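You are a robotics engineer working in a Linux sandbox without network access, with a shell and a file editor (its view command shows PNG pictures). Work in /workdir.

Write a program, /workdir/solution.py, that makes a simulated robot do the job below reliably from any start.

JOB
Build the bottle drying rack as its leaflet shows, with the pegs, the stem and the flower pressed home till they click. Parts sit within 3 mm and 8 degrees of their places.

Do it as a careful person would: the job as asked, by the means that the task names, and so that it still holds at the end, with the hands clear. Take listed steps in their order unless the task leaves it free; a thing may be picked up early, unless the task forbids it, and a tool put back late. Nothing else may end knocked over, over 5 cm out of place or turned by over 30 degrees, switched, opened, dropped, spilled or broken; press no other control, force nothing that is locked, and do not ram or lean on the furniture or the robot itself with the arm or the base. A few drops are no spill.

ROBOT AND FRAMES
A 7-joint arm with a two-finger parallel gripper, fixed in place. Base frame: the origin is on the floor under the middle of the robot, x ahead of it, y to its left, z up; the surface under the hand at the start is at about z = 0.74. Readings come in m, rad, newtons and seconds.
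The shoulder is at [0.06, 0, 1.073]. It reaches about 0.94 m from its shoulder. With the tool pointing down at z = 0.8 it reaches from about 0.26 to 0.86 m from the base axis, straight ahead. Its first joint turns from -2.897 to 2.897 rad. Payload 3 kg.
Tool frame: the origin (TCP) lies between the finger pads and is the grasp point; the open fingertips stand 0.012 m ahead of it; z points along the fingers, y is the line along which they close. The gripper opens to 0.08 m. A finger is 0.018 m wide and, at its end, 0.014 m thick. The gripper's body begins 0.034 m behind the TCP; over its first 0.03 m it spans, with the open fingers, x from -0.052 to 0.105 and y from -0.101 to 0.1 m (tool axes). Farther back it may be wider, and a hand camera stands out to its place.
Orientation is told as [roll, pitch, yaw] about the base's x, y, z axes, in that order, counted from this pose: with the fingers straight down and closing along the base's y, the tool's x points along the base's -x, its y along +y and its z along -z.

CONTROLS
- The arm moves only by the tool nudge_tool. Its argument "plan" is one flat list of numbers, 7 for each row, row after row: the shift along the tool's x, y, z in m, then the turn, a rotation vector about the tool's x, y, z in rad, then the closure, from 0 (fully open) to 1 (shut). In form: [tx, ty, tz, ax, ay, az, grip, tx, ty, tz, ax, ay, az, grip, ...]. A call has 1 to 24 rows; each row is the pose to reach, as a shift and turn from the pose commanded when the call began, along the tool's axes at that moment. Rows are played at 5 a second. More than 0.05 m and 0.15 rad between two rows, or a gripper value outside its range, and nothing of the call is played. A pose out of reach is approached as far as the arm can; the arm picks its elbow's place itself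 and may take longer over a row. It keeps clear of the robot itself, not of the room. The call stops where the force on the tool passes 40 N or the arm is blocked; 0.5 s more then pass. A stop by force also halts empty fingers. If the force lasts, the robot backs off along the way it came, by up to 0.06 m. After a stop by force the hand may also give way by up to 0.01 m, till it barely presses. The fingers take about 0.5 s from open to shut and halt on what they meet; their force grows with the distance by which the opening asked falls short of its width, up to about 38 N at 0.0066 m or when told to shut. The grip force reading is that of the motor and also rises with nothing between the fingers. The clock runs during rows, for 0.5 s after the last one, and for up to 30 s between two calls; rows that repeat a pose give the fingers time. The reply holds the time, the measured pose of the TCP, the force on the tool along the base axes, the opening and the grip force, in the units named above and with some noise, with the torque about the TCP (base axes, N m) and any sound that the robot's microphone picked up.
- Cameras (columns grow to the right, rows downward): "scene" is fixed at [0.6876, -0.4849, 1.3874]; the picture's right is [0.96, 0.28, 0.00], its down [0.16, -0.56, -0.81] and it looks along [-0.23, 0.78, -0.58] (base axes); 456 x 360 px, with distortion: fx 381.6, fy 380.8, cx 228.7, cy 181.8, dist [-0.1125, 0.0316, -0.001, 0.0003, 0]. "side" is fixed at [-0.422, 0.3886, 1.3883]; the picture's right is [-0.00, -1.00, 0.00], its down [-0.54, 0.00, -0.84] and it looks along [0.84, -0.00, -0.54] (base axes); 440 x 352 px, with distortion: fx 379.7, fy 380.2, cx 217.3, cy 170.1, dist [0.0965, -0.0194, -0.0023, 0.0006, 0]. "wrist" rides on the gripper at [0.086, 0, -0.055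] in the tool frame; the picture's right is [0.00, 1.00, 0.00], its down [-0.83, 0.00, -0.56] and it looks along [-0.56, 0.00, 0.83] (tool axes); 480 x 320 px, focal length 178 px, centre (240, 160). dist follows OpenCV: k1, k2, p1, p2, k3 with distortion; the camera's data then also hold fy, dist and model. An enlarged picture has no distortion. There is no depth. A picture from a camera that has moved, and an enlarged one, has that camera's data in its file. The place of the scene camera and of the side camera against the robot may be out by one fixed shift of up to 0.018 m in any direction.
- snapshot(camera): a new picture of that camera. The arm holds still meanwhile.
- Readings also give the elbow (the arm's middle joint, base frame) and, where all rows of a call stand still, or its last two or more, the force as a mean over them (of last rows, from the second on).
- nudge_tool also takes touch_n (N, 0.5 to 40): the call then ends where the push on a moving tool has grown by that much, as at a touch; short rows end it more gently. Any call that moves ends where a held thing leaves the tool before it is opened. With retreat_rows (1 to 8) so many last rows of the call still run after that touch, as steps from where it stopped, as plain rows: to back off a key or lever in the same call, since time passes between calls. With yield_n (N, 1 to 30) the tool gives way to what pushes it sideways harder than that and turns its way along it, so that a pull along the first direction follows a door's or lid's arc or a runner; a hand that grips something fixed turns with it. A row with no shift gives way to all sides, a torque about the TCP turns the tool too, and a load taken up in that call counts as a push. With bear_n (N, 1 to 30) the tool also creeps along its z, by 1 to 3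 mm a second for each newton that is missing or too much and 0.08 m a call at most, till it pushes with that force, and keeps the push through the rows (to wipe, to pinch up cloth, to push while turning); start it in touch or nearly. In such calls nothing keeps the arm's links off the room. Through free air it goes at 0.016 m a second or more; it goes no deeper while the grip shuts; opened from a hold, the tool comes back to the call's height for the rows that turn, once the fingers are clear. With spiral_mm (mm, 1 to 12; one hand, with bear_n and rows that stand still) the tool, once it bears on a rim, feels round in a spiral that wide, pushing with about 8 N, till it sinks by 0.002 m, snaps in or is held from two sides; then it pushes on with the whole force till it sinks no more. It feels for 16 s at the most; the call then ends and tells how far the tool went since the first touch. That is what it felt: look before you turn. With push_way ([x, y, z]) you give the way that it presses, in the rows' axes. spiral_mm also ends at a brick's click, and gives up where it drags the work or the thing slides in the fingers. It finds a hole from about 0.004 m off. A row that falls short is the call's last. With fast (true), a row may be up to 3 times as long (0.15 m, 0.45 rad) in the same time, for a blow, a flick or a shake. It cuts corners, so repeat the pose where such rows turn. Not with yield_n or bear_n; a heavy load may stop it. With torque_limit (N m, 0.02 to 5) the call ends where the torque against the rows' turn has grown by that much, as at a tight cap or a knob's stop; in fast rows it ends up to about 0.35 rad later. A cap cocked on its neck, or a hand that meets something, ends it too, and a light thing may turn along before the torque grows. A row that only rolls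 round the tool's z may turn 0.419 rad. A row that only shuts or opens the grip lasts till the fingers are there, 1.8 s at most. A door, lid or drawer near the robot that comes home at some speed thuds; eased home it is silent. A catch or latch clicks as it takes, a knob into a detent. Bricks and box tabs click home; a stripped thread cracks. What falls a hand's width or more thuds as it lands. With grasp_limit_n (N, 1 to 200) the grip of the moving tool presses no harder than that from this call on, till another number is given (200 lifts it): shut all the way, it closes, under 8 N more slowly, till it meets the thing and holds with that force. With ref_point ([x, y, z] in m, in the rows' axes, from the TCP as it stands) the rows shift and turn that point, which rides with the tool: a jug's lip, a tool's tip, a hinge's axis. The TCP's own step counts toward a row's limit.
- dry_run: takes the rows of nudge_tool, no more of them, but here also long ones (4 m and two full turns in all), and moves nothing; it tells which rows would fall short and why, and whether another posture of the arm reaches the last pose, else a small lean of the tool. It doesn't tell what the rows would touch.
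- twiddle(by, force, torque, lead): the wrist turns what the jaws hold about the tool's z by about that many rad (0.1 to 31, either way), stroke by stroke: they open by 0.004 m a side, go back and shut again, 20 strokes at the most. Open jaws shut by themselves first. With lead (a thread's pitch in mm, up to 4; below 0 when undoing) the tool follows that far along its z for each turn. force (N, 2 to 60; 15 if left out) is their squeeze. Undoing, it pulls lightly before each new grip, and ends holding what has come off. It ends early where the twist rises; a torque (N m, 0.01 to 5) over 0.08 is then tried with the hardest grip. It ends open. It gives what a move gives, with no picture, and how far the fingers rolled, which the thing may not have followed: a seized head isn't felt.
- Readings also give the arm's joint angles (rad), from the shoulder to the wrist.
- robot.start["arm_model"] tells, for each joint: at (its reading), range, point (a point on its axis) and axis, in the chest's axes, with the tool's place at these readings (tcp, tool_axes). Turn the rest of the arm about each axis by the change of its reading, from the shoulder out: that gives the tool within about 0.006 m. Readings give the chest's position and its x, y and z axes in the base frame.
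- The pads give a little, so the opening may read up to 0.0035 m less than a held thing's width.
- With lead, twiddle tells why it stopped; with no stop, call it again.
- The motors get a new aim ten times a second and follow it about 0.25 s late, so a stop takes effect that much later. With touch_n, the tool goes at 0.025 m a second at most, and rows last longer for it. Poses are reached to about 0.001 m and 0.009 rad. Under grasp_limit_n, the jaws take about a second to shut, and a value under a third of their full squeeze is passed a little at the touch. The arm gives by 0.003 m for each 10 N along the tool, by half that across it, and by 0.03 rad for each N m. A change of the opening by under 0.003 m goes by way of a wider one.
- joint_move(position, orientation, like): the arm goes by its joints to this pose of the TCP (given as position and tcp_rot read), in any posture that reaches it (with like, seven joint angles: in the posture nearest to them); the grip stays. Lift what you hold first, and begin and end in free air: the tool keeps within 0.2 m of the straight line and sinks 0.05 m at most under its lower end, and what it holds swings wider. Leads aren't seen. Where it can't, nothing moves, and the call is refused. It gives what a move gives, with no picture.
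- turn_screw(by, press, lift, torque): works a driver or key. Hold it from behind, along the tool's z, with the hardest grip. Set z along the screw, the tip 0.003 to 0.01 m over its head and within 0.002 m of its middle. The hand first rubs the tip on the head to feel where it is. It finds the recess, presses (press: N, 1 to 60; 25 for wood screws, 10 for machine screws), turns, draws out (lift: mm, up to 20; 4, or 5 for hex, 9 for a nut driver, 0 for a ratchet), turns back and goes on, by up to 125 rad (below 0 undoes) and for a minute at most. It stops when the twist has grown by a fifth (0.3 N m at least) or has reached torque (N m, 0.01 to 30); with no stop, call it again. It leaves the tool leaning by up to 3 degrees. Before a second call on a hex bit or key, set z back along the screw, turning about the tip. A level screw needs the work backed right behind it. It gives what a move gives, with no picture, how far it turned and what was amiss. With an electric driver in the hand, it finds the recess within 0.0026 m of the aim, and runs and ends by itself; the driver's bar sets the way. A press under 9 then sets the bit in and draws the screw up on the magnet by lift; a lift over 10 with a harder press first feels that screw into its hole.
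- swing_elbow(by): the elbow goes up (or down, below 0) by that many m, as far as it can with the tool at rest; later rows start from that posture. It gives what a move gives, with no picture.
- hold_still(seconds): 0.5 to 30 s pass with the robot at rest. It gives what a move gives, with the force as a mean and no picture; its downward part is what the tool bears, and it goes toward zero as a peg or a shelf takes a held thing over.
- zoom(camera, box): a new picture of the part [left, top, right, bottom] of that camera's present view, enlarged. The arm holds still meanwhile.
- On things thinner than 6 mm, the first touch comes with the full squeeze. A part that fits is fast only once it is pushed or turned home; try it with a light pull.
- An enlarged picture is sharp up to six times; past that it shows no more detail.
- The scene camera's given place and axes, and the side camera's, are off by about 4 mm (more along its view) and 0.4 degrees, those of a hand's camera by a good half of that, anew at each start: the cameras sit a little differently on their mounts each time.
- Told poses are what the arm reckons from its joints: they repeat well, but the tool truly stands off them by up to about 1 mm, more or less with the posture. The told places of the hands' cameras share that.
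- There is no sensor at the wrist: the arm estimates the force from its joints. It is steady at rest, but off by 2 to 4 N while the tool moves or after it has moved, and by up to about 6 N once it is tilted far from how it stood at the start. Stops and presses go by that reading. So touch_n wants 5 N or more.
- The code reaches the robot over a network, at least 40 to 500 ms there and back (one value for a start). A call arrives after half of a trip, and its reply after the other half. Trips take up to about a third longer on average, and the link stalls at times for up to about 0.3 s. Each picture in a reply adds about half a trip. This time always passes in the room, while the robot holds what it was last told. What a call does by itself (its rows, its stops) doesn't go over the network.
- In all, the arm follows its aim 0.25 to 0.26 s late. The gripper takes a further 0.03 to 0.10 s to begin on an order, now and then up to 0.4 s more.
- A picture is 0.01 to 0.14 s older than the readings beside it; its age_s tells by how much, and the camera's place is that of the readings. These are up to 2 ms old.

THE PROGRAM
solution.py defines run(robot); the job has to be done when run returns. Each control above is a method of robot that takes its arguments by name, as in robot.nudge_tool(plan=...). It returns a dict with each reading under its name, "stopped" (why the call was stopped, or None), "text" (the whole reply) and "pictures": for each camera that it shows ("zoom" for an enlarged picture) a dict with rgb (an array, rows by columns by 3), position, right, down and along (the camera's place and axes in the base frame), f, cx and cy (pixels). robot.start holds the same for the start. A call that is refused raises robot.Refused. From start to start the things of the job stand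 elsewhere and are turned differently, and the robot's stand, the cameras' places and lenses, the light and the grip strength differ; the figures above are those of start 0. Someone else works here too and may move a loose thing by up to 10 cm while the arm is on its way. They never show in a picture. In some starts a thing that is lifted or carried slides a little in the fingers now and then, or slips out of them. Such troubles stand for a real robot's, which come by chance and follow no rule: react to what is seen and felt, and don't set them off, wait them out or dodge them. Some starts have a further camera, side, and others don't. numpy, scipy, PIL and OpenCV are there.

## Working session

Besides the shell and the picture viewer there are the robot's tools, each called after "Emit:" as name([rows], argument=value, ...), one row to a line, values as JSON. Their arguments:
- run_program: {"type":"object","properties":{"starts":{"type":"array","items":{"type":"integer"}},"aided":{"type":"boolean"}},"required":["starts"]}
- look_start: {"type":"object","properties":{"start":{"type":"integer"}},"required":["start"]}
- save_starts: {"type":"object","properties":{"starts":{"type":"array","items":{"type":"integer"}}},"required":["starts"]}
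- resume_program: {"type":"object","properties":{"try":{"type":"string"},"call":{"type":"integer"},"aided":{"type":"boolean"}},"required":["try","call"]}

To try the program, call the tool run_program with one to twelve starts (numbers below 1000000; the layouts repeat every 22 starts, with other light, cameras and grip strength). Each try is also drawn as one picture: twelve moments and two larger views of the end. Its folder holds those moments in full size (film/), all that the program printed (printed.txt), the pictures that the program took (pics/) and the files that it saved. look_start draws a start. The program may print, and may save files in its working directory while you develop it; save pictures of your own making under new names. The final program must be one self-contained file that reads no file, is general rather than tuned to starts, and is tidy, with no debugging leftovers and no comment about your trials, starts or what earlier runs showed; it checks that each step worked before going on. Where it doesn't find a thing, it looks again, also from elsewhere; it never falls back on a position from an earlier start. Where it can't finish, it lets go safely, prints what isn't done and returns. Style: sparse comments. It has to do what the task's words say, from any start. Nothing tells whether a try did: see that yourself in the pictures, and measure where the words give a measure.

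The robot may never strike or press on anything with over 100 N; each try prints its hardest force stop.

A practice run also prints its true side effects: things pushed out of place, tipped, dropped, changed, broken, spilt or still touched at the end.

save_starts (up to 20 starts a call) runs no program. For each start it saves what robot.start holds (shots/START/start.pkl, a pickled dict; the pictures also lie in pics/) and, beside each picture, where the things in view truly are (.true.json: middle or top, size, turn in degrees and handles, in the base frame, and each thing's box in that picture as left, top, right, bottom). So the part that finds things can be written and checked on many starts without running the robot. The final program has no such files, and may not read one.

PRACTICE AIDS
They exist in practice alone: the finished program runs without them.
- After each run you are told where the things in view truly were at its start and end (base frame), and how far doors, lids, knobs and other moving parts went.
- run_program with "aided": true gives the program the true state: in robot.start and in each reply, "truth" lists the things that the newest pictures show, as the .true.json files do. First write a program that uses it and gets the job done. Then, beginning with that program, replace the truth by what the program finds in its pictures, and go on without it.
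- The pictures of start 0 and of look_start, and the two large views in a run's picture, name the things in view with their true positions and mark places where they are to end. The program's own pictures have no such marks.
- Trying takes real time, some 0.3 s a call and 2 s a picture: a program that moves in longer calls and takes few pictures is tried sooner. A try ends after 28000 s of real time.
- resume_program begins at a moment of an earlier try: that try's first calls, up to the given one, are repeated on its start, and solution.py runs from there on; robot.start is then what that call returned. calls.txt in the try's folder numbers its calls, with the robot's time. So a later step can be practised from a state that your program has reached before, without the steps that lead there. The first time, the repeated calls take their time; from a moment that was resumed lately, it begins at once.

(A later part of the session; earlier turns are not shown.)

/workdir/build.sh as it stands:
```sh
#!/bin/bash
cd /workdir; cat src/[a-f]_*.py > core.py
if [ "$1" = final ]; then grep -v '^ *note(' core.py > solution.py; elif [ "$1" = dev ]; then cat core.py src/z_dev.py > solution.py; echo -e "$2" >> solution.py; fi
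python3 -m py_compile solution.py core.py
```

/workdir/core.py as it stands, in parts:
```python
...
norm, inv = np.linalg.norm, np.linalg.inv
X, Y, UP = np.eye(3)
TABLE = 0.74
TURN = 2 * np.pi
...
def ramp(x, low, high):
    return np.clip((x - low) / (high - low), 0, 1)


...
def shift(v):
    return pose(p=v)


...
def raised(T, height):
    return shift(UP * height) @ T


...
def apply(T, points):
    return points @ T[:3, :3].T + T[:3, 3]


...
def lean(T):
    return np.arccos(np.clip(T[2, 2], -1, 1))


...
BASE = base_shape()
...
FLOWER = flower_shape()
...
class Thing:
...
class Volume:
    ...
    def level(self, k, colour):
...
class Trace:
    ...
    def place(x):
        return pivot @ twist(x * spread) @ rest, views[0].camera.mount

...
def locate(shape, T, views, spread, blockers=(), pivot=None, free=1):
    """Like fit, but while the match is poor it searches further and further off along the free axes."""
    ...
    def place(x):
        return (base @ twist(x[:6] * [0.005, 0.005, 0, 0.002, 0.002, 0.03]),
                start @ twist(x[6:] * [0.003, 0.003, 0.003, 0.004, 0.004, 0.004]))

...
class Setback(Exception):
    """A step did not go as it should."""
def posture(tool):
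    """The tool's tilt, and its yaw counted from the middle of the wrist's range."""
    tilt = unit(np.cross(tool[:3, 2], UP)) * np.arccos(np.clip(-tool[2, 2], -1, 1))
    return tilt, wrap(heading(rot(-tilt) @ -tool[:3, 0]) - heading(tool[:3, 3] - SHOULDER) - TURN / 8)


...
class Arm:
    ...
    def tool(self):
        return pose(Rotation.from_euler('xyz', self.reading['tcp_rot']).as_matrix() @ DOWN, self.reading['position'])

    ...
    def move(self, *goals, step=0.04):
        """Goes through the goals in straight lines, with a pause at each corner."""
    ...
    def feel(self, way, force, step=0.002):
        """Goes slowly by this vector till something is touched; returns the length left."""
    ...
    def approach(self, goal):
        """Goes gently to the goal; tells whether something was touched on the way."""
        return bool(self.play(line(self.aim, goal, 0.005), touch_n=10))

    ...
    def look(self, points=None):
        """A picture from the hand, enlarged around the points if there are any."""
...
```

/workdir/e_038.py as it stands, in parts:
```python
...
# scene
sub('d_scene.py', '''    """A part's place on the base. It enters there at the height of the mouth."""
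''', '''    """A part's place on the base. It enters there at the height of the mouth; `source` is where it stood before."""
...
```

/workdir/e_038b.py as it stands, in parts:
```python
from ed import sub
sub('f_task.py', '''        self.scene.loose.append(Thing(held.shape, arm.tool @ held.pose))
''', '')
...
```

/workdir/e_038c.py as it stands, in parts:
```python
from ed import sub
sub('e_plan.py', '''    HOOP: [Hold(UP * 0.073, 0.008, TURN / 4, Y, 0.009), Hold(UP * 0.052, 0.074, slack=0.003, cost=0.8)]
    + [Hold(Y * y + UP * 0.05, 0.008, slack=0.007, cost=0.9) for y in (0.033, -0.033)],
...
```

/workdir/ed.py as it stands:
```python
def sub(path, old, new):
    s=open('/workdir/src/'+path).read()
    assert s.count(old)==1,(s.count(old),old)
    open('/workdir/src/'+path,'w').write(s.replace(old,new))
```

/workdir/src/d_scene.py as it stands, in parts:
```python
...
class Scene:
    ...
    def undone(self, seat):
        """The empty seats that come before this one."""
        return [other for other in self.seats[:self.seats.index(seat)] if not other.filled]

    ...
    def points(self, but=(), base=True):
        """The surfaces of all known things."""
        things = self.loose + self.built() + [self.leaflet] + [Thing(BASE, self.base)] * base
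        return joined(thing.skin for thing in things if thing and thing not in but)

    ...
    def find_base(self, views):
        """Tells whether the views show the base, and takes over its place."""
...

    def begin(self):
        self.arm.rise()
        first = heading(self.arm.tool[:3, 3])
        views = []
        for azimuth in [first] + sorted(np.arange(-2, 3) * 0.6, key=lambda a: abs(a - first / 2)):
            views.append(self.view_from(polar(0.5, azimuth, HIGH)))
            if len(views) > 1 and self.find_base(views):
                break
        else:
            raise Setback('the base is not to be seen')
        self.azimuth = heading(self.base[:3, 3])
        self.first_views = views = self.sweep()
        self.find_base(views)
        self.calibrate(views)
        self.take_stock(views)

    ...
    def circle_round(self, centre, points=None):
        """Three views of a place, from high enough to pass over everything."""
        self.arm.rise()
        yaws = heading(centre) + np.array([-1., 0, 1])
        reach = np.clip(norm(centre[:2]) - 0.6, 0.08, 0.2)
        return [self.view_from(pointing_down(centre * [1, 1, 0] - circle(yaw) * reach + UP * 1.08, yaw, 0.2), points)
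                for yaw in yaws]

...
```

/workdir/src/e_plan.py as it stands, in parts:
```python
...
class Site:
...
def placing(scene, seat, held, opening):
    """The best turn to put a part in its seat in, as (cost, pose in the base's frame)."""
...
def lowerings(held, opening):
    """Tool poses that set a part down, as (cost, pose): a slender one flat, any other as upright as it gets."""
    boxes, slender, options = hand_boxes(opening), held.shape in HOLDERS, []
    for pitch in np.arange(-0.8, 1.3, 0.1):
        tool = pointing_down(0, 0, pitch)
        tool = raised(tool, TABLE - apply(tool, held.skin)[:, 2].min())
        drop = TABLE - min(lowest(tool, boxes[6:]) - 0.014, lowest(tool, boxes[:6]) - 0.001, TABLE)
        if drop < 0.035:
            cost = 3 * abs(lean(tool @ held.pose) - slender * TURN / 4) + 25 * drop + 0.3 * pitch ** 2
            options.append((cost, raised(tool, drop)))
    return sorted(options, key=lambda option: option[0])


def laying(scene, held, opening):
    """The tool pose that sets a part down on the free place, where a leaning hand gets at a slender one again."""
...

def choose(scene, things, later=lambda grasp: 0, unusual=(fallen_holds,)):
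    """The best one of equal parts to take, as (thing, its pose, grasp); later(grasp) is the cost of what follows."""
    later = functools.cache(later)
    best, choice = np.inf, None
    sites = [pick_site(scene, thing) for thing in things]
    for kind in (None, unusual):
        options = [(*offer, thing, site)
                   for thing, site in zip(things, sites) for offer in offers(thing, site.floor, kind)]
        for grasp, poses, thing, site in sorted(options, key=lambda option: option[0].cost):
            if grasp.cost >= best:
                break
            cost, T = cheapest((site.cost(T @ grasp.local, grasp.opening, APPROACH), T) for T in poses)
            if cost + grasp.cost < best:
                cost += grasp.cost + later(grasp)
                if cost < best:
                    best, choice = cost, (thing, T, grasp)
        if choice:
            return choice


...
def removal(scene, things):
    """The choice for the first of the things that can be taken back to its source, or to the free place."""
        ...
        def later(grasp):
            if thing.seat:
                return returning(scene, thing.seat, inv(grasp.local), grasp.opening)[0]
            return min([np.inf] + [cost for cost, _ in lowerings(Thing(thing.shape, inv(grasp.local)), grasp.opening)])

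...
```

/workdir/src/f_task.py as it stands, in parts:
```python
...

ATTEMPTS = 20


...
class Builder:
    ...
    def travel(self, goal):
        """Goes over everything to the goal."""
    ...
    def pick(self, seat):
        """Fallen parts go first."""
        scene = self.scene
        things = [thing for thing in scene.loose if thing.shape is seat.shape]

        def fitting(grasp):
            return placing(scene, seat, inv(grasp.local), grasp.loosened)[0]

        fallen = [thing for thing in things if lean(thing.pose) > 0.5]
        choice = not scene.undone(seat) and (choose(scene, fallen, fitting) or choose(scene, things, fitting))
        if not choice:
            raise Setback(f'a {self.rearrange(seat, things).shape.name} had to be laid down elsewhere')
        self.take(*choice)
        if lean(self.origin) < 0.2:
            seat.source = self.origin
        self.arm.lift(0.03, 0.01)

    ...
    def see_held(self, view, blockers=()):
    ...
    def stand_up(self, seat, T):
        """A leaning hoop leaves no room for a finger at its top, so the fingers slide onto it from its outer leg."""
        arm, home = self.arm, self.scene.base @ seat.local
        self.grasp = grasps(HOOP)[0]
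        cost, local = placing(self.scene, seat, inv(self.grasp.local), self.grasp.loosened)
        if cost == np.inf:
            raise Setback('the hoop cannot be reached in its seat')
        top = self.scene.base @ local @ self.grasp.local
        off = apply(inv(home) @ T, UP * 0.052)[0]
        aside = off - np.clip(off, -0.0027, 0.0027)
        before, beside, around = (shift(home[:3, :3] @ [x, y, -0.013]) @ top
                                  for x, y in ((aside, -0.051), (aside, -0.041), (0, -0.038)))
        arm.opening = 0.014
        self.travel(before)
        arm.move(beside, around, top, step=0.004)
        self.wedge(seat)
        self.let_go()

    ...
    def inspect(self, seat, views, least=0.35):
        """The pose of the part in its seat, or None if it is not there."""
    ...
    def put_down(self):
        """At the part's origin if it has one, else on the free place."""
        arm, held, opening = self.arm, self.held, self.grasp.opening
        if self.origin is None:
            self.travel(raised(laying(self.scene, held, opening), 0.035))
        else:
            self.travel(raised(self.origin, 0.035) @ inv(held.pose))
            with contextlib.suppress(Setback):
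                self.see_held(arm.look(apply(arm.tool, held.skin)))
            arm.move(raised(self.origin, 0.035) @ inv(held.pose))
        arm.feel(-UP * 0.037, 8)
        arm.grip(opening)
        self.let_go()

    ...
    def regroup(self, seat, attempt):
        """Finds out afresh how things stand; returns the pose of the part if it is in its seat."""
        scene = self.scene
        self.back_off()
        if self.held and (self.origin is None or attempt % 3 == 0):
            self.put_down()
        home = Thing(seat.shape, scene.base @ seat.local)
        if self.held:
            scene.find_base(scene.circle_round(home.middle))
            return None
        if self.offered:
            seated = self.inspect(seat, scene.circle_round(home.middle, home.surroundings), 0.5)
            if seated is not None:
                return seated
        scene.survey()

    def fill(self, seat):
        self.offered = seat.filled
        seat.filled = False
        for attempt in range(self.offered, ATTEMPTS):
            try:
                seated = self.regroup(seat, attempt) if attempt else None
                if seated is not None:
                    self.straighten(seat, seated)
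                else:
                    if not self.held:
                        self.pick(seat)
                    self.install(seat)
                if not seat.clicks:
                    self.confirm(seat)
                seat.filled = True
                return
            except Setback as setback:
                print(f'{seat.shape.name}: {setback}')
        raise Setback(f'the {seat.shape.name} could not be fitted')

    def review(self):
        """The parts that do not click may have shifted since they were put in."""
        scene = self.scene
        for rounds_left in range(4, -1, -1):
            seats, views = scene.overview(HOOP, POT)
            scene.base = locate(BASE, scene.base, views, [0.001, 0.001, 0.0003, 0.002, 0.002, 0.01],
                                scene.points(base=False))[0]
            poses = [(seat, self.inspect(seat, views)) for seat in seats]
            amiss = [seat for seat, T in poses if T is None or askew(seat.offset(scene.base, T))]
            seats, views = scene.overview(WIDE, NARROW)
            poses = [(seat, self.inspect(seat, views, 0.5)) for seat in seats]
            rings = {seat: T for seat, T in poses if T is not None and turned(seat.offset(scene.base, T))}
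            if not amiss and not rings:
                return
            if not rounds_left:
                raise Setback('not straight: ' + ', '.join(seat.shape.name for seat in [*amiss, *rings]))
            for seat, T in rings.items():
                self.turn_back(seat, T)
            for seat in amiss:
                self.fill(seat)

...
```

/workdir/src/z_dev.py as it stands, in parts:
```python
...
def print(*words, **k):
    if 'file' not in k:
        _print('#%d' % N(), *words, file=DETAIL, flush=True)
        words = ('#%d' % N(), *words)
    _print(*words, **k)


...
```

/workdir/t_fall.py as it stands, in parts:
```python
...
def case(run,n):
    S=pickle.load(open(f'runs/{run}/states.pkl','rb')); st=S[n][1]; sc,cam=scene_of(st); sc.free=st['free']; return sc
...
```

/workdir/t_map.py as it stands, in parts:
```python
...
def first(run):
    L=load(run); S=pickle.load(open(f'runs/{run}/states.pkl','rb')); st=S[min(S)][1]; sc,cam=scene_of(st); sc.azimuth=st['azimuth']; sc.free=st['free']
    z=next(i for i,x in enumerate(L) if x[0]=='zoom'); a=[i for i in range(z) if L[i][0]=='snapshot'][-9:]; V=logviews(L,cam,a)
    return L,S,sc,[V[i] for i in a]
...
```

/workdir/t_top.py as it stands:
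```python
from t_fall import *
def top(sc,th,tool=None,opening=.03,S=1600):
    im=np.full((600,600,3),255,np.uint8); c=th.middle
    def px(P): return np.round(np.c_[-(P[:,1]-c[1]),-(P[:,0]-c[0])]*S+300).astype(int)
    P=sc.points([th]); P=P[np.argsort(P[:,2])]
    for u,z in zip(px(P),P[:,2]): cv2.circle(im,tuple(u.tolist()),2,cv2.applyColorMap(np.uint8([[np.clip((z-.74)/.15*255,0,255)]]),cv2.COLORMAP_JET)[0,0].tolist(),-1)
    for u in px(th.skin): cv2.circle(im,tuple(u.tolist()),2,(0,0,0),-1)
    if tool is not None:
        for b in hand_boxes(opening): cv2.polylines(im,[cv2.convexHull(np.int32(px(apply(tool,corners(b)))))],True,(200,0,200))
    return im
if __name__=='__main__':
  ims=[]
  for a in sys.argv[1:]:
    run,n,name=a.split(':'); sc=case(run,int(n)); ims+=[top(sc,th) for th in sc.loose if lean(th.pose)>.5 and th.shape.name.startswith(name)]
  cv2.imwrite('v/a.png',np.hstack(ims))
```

```bash
cd /workdir; cat > e_040.py <<'EOF'
from ed import sub
sub('e_plan.py', '''    """Tool poses that set a part down, as (cost, pose): a slender one flat, any other as upright as it gets."""
''', '''    """Tool poses that set a part down, as (cost, pose): a slender one flat, any other as upright as it gets.

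    One that was upside down tips back unless it is turned past the level.
    """
''')
sub('e_plan.py', '''            cost = 3 * abs(lean(tool @ held.pose) - slender * TURN / 4) + 25 * drop + 0.3 * pitch ** 2
            options.append((cost, raised(tool, drop)))
''', '''            tilt = lean(tool @ held.pose)
            cost = 3 * abs(tilt - TURN / 4) if slender else 3 * tilt + 4 * ramp(tilt, 1.5, 1.75)
            options.append((cost + 25 * drop + 0.3 * pitch ** 2, raised(tool, drop)))
''')
sub('e_plan.py', '''def choose(scene, things, later=lambda grasp: 0, unusual=(fallen_holds,)):
    """The best one of equal parts to take, as (thing, its pose, grasp); later(grasp) is the cost of what follows."""
''', '''def choose(scene, things, later=lambda grasp: 0, unusual=(fallen_holds,)):
    """The best one of equal parts to take, as (thing, its pose, grasp); later(grasp) is the cost of what follows.

    The unusual kinds of holds serve only where no grasp for a standing part does.
    """
''')
sub('d_scene.py', '''    def begin(self):''', '''    def follow_base(self, views):
        """The hand may have pushed the base a little."""
        base, quality = locate(BASE, self.base, views, [0.001, 0.001, 0.0003, 0.002, 0.002, 0.01],
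                               self.points(base=False))
        if quality > 0.4:
            self.base = base

    def begin(self):''')
sub('f_task.py', '''            scene.base = locate(BASE, scene.base, views, [0.001, 0.001, 0.0003, 0.002, 0.002, 0.01],
                                scene.points(base=False))[0]
''', '''            scene.follow_base(views)
''')
sub('f_task.py', '''        arm.move(beside, around, top, step=0.004)
''', '''        arm.move(beside, around, top, step=0.004)
        self.scene.follow_base([arm.look()])
''')
sub('f_task.py', '''        home = Thing(seat.shape, scene.base @ seat.local)
        if self.held:
            scene.find_base(scene.circle_round(home.middle))
            return None
        if self.offered:
            seated = self.inspect(seat, scene.circle_round(home.middle, home.surroundings), 0.5)
''', '''        home = Thing(seat.shape, scene.base @ seat.local)
        if self.held:
            scene.find_base(scene.circle_round(home.middle))
            return None
        if self.offered:
            views = scene.circle_round(home.middle, home.surroundings)
            if not seat.on_stem:
                scene.follow_base(views)
            seated = self.inspect(seat, views, 0.5)
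''')
sub('f_task.py', '''        """Fallen parts go first."""
        scene = self.scene
        things = [thing for thing in scene.loose if thing.shape is seat.shape]

        def fitting(grasp):
            return placing(scene, seat, inv(grasp.local), grasp.loosened)[0]

        fallen = [thing for thing in things if lean(thing.pose) > 0.5]
        choice = not scene.undone(seat) and (choose(scene, fallen, fitting) or choose(scene, things, fitting))
''', '''        """Fallen parts go first. The flower has to be stood up, as it slips from any other hold when pressed."""
        scene = self.scene
        things = [thing for thing in scene.loose if thing.shape is seat.shape]

        def fitting(grasp):
            return placing(scene, seat, inv(grasp.local), grasp.loosened)[0]

        def best(candidates):
            return choose(scene, candidates, fitting, () if seat.shape is FLOWER else (fallen_holds,))

        fallen = [thing for thing in things if lean(thing.pose) > 0.5]
        choice = not scene.undone(seat) and (best(fallen) or best(things))
''')
sub('f_task.py', '''        """At the part's origin if it has one, else on the free place."""
        arm, held, opening = self.arm, self.held, self.grasp.opening
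        if self.origin is None:
            self.travel(raised(laying(self.scene, held, opening), 0.035))
        else:
            self.travel(raised(self.origin, 0.035) @ inv(held.pose))
            with contextlib.suppress(Setback):
                self.see_held(arm.look(apply(arm.tool, held.skin)))
            arm.move(raised(self.origin, 0.035) @ inv(held.pose))
        arm.feel(-UP * 0.037, 8)
''', '''        """On the free place, or at the part's origin if it has one, where it may have to feel for its holder."""
        arm, held, opening = self.arm, self.held, self.grasp.opening
        if self.origin is None:
            self.travel(raised(laying(self.scene, held, opening), 0.035))
            arm.feel(-UP * 0.037, 8)
        else:
            self.travel(raised(self.origin, 0.035) @ inv(held.pose))
            with contextlib.suppress(Setback):
                self.see_held(arm.look(apply(arm.tool, held.skin)))
            for aside in 0.0015 * np.array([0, 1, -1, 2, -2]):
                arm.approach(raised(self.origin @ shift(X * aside), 0.022) @ inv(held.pose))
                if arm.feel(-UP * 0.024, 8) < 0.009:
                    break
''')
sub('f_task.py', '''ATTEMPTS = 20
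''', '''ATTEMPTS, REPEATS = 25, 7
''')
sub('f_task.py', '''        self.offered = seat.filled
        seat.filled = False
''', '''        """Tries till the part is in, or till the same thing has gone wrong too often."""
        self.offered, seat.filled = seat.filled, False
        setbacks = collections.Counter()
''')
sub('f_task.py', '''                print(f'{seat.shape.name}: {setback}')
        raise Setback(f'the {seat.shape.name} could not be fitted')
''', '''                print(f'{seat.shape.name}: {setback}')
                setbacks[str(setback)] += 1
                if setbacks[str(setback)] == REPEATS:
                    break
        raise Setback(f'the {seat.shape.name} could not be fitted')
''')
EOF
python3 e_040.py && ./build.sh && grep -n "def case" -A12 t_top.py; cat > t_ud.py <<'EOF'
from t_top import *
for run,n in (('039_start308',1168),('039_start306',990),('039_start306',1041),('039_start311',729),('039_start302',851)):
    sc=case(run,n); th=[t for t in sc.loose if t.shape is FLOWER][0]; t0=time.time()
    _,T,g=removal(sc,[th]); held=Thing(FLOWER,inv(g.local)); sc.loose.remove(th); tool=laying(sc,held,g.opening)
    print(run,n,'lean %.0f'%np.degrees(lean(T)),'pick tilt %.2f'%norm(posture(T@g.local)[0]),g.point,'-> tilt %.2f lean %.0f drop %.3f'%(norm(posture(tool)[0]),np.degrees(lean(tool@held.pose)),apply(tool,held.skin)[:,2].min()-TABLE),'%.0fs'%(time.time()-t0),flush=True)
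EOF
python3 t_ud.py
```

```text
039_start308 1168 lean 179 pick tilt 0.50 [0.    0.    0.003] -> tilt 1.20 lean 82 drop 0.030 12s
039_start306 990 lean 179 pick tilt 0.50 [0.    0.    0.003] -> tilt 1.20 lean 82 drop 0.030 12s
039_start306 1041 lean 68 pick tilt 0.41 [ 0.0005 -0.0014  0.017 ] -> tilt 0.80 lean 4 drop 0.000 2s
039_start311 729 lean 68 pick tilt 0.41 [0.0005 0.0014 0.017 ] -> tilt 0.80 lean 4 drop 0.000 2s
039_start302 851 lean 69 pick tilt 0.30 [0.0005 0.0014 0.017 ] -> tilt 0.80 lean 16 drop 0.000 6s
```

```bash
cd /workdir && ls && cat build.sh && wc -l src/*.py && cat src/z_dev.py && diff -r old/src_038 src
```

```text
__pycache__
build.sh
calib.pkl
core.py
dv.py
e_038.py
e_038b.py
e_038c.py
e_040.py
ed.py
exp
explib.py
geo.py
keys.pkl
l7.pkl
mont.py
old
pics
replay.py
runs
sh2.sh
shots
show.sh
solution.py
src
start0
t_ax.py
t_base.py
t_base2.py
t_c233.py
t_cache.py
t_cal.py
t_cal2.py
t_carve.py
t_chg.py
t_col.py
t_drops.py
t_end.py
t_ex.py
t_ex2.py
t_ex3.py
t_f233.py
t_f233b.py
t_fall.py
t_far.py
t_fore.py
t_fore2.py
t_h225.py
t_hoop.py
t_j302.py
t_j5.py
t_keep.py
t_l7.py
t_l7b.py
t_leaf.py
t_lie.py
t_map.py
t_mem.py
t_o.py
t_p308.py
t_pics.py
t_plan.py
t_plan2.py
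t_plan3.py
t_q.py
t_rand.py
t_rand2.py
t_rand3.py
t_rand4.py
t_rim.py
t_ring.py
t_scan.py
t_slide.py
t_st.py
t_stem.py
t_stem2.py
t_top.py
t_trace.py
t_track.py
t_tray.py
t_tw.py
t_ud.py
t_w233.py
t_when.py
t_why.py
tr.py
truth_all.py
v
x_base.npy
x_hoop.py
x_plans.py
#!/bin/bash
cd /workdir; cat src/[a-f]_*.py > core.py
if [ "$1" = final ]; then grep -v '^ *note(' core.py > solution.py; elif [ "$1" = dev ]; then cat core.py src/z_dev.py > solution.py; echo -e "$2" >> solution.py; fi
python3 -m py_compile solution.py core.py
   369 src/a_geometry.py
   341 src/b_vision.py
   203 src/c_arm.py
   295 src/d_scene.py
   339 src/e_plan.py
   450 src/f_task.py
   234 src/z_dev.py
  2231 total


# ---- development logging (not part of the final program)
import pickle, time, os, traceback
np.set_printoptions(precision=4, suppress=True, linewidth=200)
_run, _fit, _choose, _headroom = run, fit, choose, headroom
LOG, FITS, SPENT, STATES = [], [], {}, {}
RESUME, ONLY, BASECALL, HOOK = None, None, 0, None
SHAPES = {s.name: s for s in (HOOP, POT, SHORT, TALL, STEM, WIDE, SLEEVE, NARROW, FLOWER)}
DETAIL = open('detail.txt', 'w')


def six(T):
    return np.r_[T[:3, 3] * 1e3, np.degrees(rotvec(T[:3, :3]))].round(1)


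def N():
    return BASECALL + len(LOG) - 1


def say(*words):
    print('#%d' % N(), *words, file=DETAIL, flush=True)


def note(*words):
    say('  ', *words)


_print = print
MAXSET, MAXT, NSET = 4, 800, [0]


class Enough(BaseException):
    pass


def print(*words, **k):
    if 'file' not in k:
        _print('#%d' % N(), *words, file=DETAIL, flush=True)
        words = ('#%d' % N(), *words)
    _print(*words, **k)


_Setback_init = Setback.__init__


def _counted(self, *a):
    _Setback_init(self, *a)
    NSET[0] += 1
    if NSET[0] > MAXSET:
        raise Enough(*a)


Setback.__init__ = _counted


class Spy:
    def __init__(self, robot):
        self.robot, self.start, self.Refused = robot, robot.start, robot.Refused
        LOG.append(('start', {}, robot.start))

    def __getattr__(self, name):
        def call(**k):
            t0 = time.time()
            r = getattr(self.robot, name)(**k)
            SPENT[name] = SPENT.get(name, 0) + time.time() - t0
            LOG.append((name, k, r))
            if r.get('t', 0) > MAXT:
                raise Enough('time')
            if r.get('stopped') or r.get('heard'):
                say('     t=%s' % r.get('t'), name, (r.get('stopped') or '').replace('the force on the tool changed by as much as was asked', 'touch')[:90], '| heard', r.get('heard'), r.get('position'), r.get('ft_force'), r.get('grip_width'))
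            return r
        return call


def overlay(view, shape, T, T0, text):
    z = 2
    im = cv2.resize(np.uint8(view.rgb[..., ::-1] * (.75 + .25 * view.clear[..., None])), None, fx=z, fy=z, interpolation=cv2.INTER_CUBIC)
    P = shape.outline(apply(inv(T), view.frame[:3, 3]))[0]
    for u in view.project(apply(T, P))[0]:
        if abs(u).max() < 3000:
            cv2.circle(im, tuple(np.round((u + .5) * z - .5).astype(int).tolist()), 1, (255, 0, 0), -1)
    cv2.putText(im, text, (5, 40), 0, .7, (0, 0, 255), 2)
    return im


def fit(shape, T, views, spread, reach, blockers=(), pivot=None):
    T2, q = _fit(shape, T, views, spread, reach, blockers, pivot)
    if len(views) < 5:
        at = T[:3, 3] if pivot is None or shape not in (BASE, STEM) else pivot[:3, 3]
        D = T2 @ inv(T); R = views[-1].tool[:3, :3]
        n = len(FITS); FITS.append(0)
        say('     fit%03d %s q %.2f reach %.3f d(tool) %s mm rot %s deg z %.4f' % (n, shape.name, q, reach, np.round(R.T @ (apply(D, at) - at) * 1e3, 1), np.round(np.degrees(R.T @ rotvec(D[:3, :3])), 1), T2[2, 3]))
        os.makedirs('fits', exist_ok=True)
        cv2.imwrite('fits/%03d.jpg' % n, overlay(views[-1], shape, T2, T, '%03d %s %.2f' % (n, shape.name, q)), [1, 75])
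    return T2, q


def choose(scene, things, later=lambda grasp: 0, *more):
    t0 = time.time()
    choice = _choose(scene, things, later, *more)
    if choice:
        thing, T, grasp = choice
        tool = T @ grasp.local
        say(thing.shape.name, 'at', T[:3, 3], 'lean %.0f' % np.degrees(lean(T)), 'wrist %.2f tilt %.2f stretch %.3f room %s grasp %s %.2f later %.2f' % (posture(tool)[1], norm(posture(tool)[0]), norm(stretch(tool)), np.round(room(tool, grasp.opening, scene.points([thing])), 4), grasp.point, grasp.cost, later(grasp)), '%.1fs' % (time.time() - t0))
    return choice


def state(b):
    s, c = b.scene, b.arm.camera
    return copy.deepcopy(dict(cam=(c.f, c.size, c.mount, c.grey), base=s.base, leaflet=s.leaflet and s.leaflet.pose, doubt=s.doubt, ridges=s.ridges, azimuth=s.azimuth, free=s.free,
        loose=[(t.shape.name, t.pose) for t in s.loose], filled=[x.filled for x in s.seats], opening=b.arm.opening, aim=b.arm.aim,
        held=b.held and (b.held.shape.name, b.held.pose, b.grasp.local, b.origin)))


def restore(b, S):
    s, c = b.scene, b.arm.camera
    c.f, c.size, c.mount, c.grey = S['cam']
    s.base, s.doubt, b.arm.opening, b.arm.aim = S['base'], S['doubt'], S['opening'], S['aim']
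    s.ridges = S.get('ridges', joined([]))
    s.azimuth, s.free = S.get('azimuth', heading(s.base[:3, 3])), S.get('free')
    s.leaflet = None if S['leaflet'] is None else Thing(LEAFLET, S['leaflet'])
    s.loose = [Thing(SHAPES[n], T) for n, T in S['loose']]
    for x, f in zip(s.seats, S['filled']):
        x.filled = f
    if S['held']:
        n, T, local, b.origin = S['held']
        b.held = Thing(SHAPES[n], T)
        b.grasp = min(grasps(SHAPES[n]), key=lambda g: norm(g.local - local))


def marking(name):
    inner = getattr(Builder, name)

    def outer(self, *a):
        STATES[N()] = (name, state(self))
        say('STATE', name, getattr(a[0], 'shape', LEAFLET).name if a else '')
        pickle.dump(STATES, open('states.pkl', 'wb'))
        if HOOK:
            HOOK(self, name, *a)
        return inner(self, *a)
    setattr(Builder, name, outer)


for _name in ('pick', 'install', 'regroup', 'review'):
    marking(_name)


DROPS, SEAT, PLANS, _travel = {}, [None], None, Builder.travel


def travel(self, goal):
    if not (self.held and SEAT[0] in DROPS):
        return _travel(self, goal)
    arm, f = self.arm, DROPS.pop(SEAT[0])
    arm.unwind()
    if isinstance(f, tuple):
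        goal, f = shift((apply(self.scene.base, np.r_[f, 0]) - goal[:3, 3]) * [1, 1, 0]) @ goal, 1.
    height = headroom(self.scene, arm.aim, goal, arm.width, self.held)
    a, b = [raised(T, height - T[2, 3]) for T in (arm.aim, goal)]
    arm.move(a)
    path = line(a, b)
    k = int(f * (len(path) - 1))
    if k > 3:
        arm.play(path[:k - 3])
    rows = (path + [b] * 4)[max(k - 3, 0):k + 4]
    plan = np.reshape(arm.plan(rows), (-1, 7))
    plan[-5:, 6] = 1 - min(arm.width + 0.008, 0.08) / 0.08
    arm.reading = arm.call('nudge_tool', plan=plan.ravel().tolist())
    arm.aim = arm.tool
    arm.grip(0)
    print('DROPPED', self.held.shape.name, path[k][:3, 3], 'width', arm.width)
    raise Setback('test drop')


Builder.travel = travel
_undone = Scene.undone
Scene.undone = lambda self, seat: [s for s in _undone(self, seat) if not ONLY or self.seats.index(s) in ONLY]


def run(robot):
    global BASECALL, RESUME, ONLY
    if PLANS:
        import zlib
        ONLY, drops = PLANS(zlib.crc32(robot.start['pictures']['wrist']['rgb'].tobytes()), robot.start)
        DROPS.update(drops)
        say('PLAN', ONLY, DROPS)
    if isinstance(RESUME, list):
        def when(r):
            return next(float(l.split()[1]) for l in open(f'/workdir/runs/{r[0]}/calls.txt') if l.startswith(f'{r[1]} '))
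        RESUME = min(RESUME, key=lambda r: abs(when(r) - robot.start['t']))
    t0 = time.time()
    try:
        spy = Spy(robot)
        if RESUME:
            BASECALL = RESUME[1]
            name, S = pickle.load(open(f'/workdir/runs/{RESUME[0]}/states.pkl', 'rb'))[RESUME[1]]
            spy.start = dict(robot.start, pictures={'wrist': dict(f=1, rgb=np.zeros((2, 2, 3)))})
            b = Builder(spy)
            restore(b, S)
        else:
            b = Builder(spy)
        if not RESUME:
            b.scene.begin()
        else:
            L = pickle.load(open(f'/workdir/runs/{RESUME[0]}/log.pkl', 'rb'))
            z = next(i for i, x in enumerate(L) if x[0] == 'zoom')
            for i in [i for i in range(z) if L[i][0] == 'snapshot'][-9:]:
                r = L[i - 1][2]
                T = pose(Rotation.from_euler('xyz', r['tcp_rot']).as_matrix() @ DOWN, r['position'])
                b.scene.first_views.append(View(b.arm.camera, L[i][2]['pictures']['wrist'], T, r['grip_width']))
        if RESUME and name == 'regroup':
            b.regroup(next(x for i, x in enumerate(b.scene.seats) if not x.filled and not (ONLY and i not in ONLY)), 1)
        for i, seat in enumerate(list(b.scene.seats)):
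            if not seat.filled and not (ONLY and i not in ONLY):
                SEAT[0] = i
                try:
                    b.fill(seat)
                except Setback as e:
                    print('GIVEN UP', e)
                    if not PLANS or seat.shape is STEM:
                        raise
                    b.withdraw()
                    b.scene.seats.remove(seat)
        if not ONLY or 17 in ONLY:
            b.review()
        print('built')
    except Enough as e:
        print('ENOUGH', e)
    except Exception:
        print(traceback.format_exc()[-600:])
    finally:
        print('calls', len(LOG), 'real %.0f s' % (time.time() - t0), 'sim', [r['t'] for n, k, r in LOG if 't' in r][-1], {k: round(v) for k, v in SPENT.items()})
        pickle.dump(LOG, open('log.pkl', 'wb'))
diff -r old/src_038/d_scene.py src/d_scene.py
96a97,103
>     def follow_base(self, views):
>         """The hand may have pushed the base a little."""
>         base, quality = locate(BASE, self.base, views, [0.001, 0.001, 0.0003, 0.002, 0.002, 0.01],
>                                self.points(base=False))
>         if quality > 0.4:
>             self.base = base
> 
diff -r old/src_038/e_plan.py src/e_plan.py
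218c218,221
<     """Tool poses that set a part down, as (cost, pose): a slender one flat, any other as upright as it gets."""
---
>     """Tool poses that set a part down, as (cost, pose): a slender one flat, any other as upright as it gets.
> 
>     One that was upside down tips back unless it is turned past the level.
>     """
225,226c228,230
<             cost = 3 * abs(lean(tool @ held.pose) - slender * TURN / 4) + 25 * drop + 0.3 * pitch ** 2
<             options.append((cost, raised(tool, drop)))
---
>             tilt = lean(tool @ held.pose)
>             cost = 3 * abs(tilt - TURN / 4) if slender else 3 * tilt + 4 * ramp(tilt, 1.5, 1.75)
>             options.append((cost + 25 * drop + 0.3 * pitch ** 2, raised(tool, drop)))
263c267,270
<     """The best one of equal parts to take, as (thing, its pose, grasp); later(grasp) is the cost of what follows."""
---
>     """The best one of equal parts to take, as (thing, its pose, grasp); later(grasp) is the cost of what follows.
> 
>     The unusual kinds of holds serve only where no grasp for a standing part does.
>     """
diff -r old/src_038/f_task.py src/f_task.py
5c5
< ATTEMPTS = 20
---
> ATTEMPTS, REPEATS = 25, 7
39c39
<         """Fallen parts go first."""
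---
>         """Fallen parts go first. The flower has to be stood up, as it slips from any other hold when pressed."""
45a46,48
>         def best(candidates):
>             return choose(scene, candidates, fitting, () if seat.shape is FLOWER else (fallen_holds,))
> 
47c50
<         choice = not scene.undone(seat) and (choose(scene, fallen, fitting) or choose(scene, things, fitting))
---
>         choice = not scene.undone(seat) and (best(fallen) or best(things))
266a270
>         self.scene.follow_base([arm.look()])
318c322
<         """At the part's origin if it has one, else on the free place."""
---
>         """On the free place, or at the part's origin if it has one, where it may have to feel for its holder."""
321a326
>             arm.feel(-UP * 0.037, 8)
326,327c331,334
<             arm.move(raised(self.origin, 0.035) @ inv(held.pose))
<         arm.feel(-UP * 0.037, 8)
---
>             for aside in 0.0015 * np.array([0, 1, -1, 2, -2]):
>                 arm.approach(raised(self.origin @ shift(X * aside), 0.022) @ inv(held.pose))
>                 if arm.feel(-UP * 0.024, 8) < 0.009:
>                     break
350c357,360
<             seated = self.inspect(seat, scene.circle_round(home.middle, home.surroundings), 0.5)
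---
>             views = scene.circle_round(home.middle, home.surroundings)
>             if not seat.on_stem:
>                 scene.follow_base(views)
>             seated = self.inspect(seat, views, 0.5)
356,357c366,368
<         self.offered = seat.filled
<         seat.filled = False
---
>         """Tries till the part is in, or till the same thing has gone wrong too often."""
>         self.offered, seat.filled = seat.filled, False
>         setbacks = collections.Counter()
372a384,386
>                 setbacks[str(setback)] += 1
>                 if setbacks[str(setback)] == REPEATS:
>                     break
380,381c394
<             scene.base = locate(BASE, scene.base, views, [0.001, 0.001, 0.0003, 0.002, 0.002, 0.01],
<                                 scene.points(base=False))[0]
---
>             scene.follow_base(views)
```

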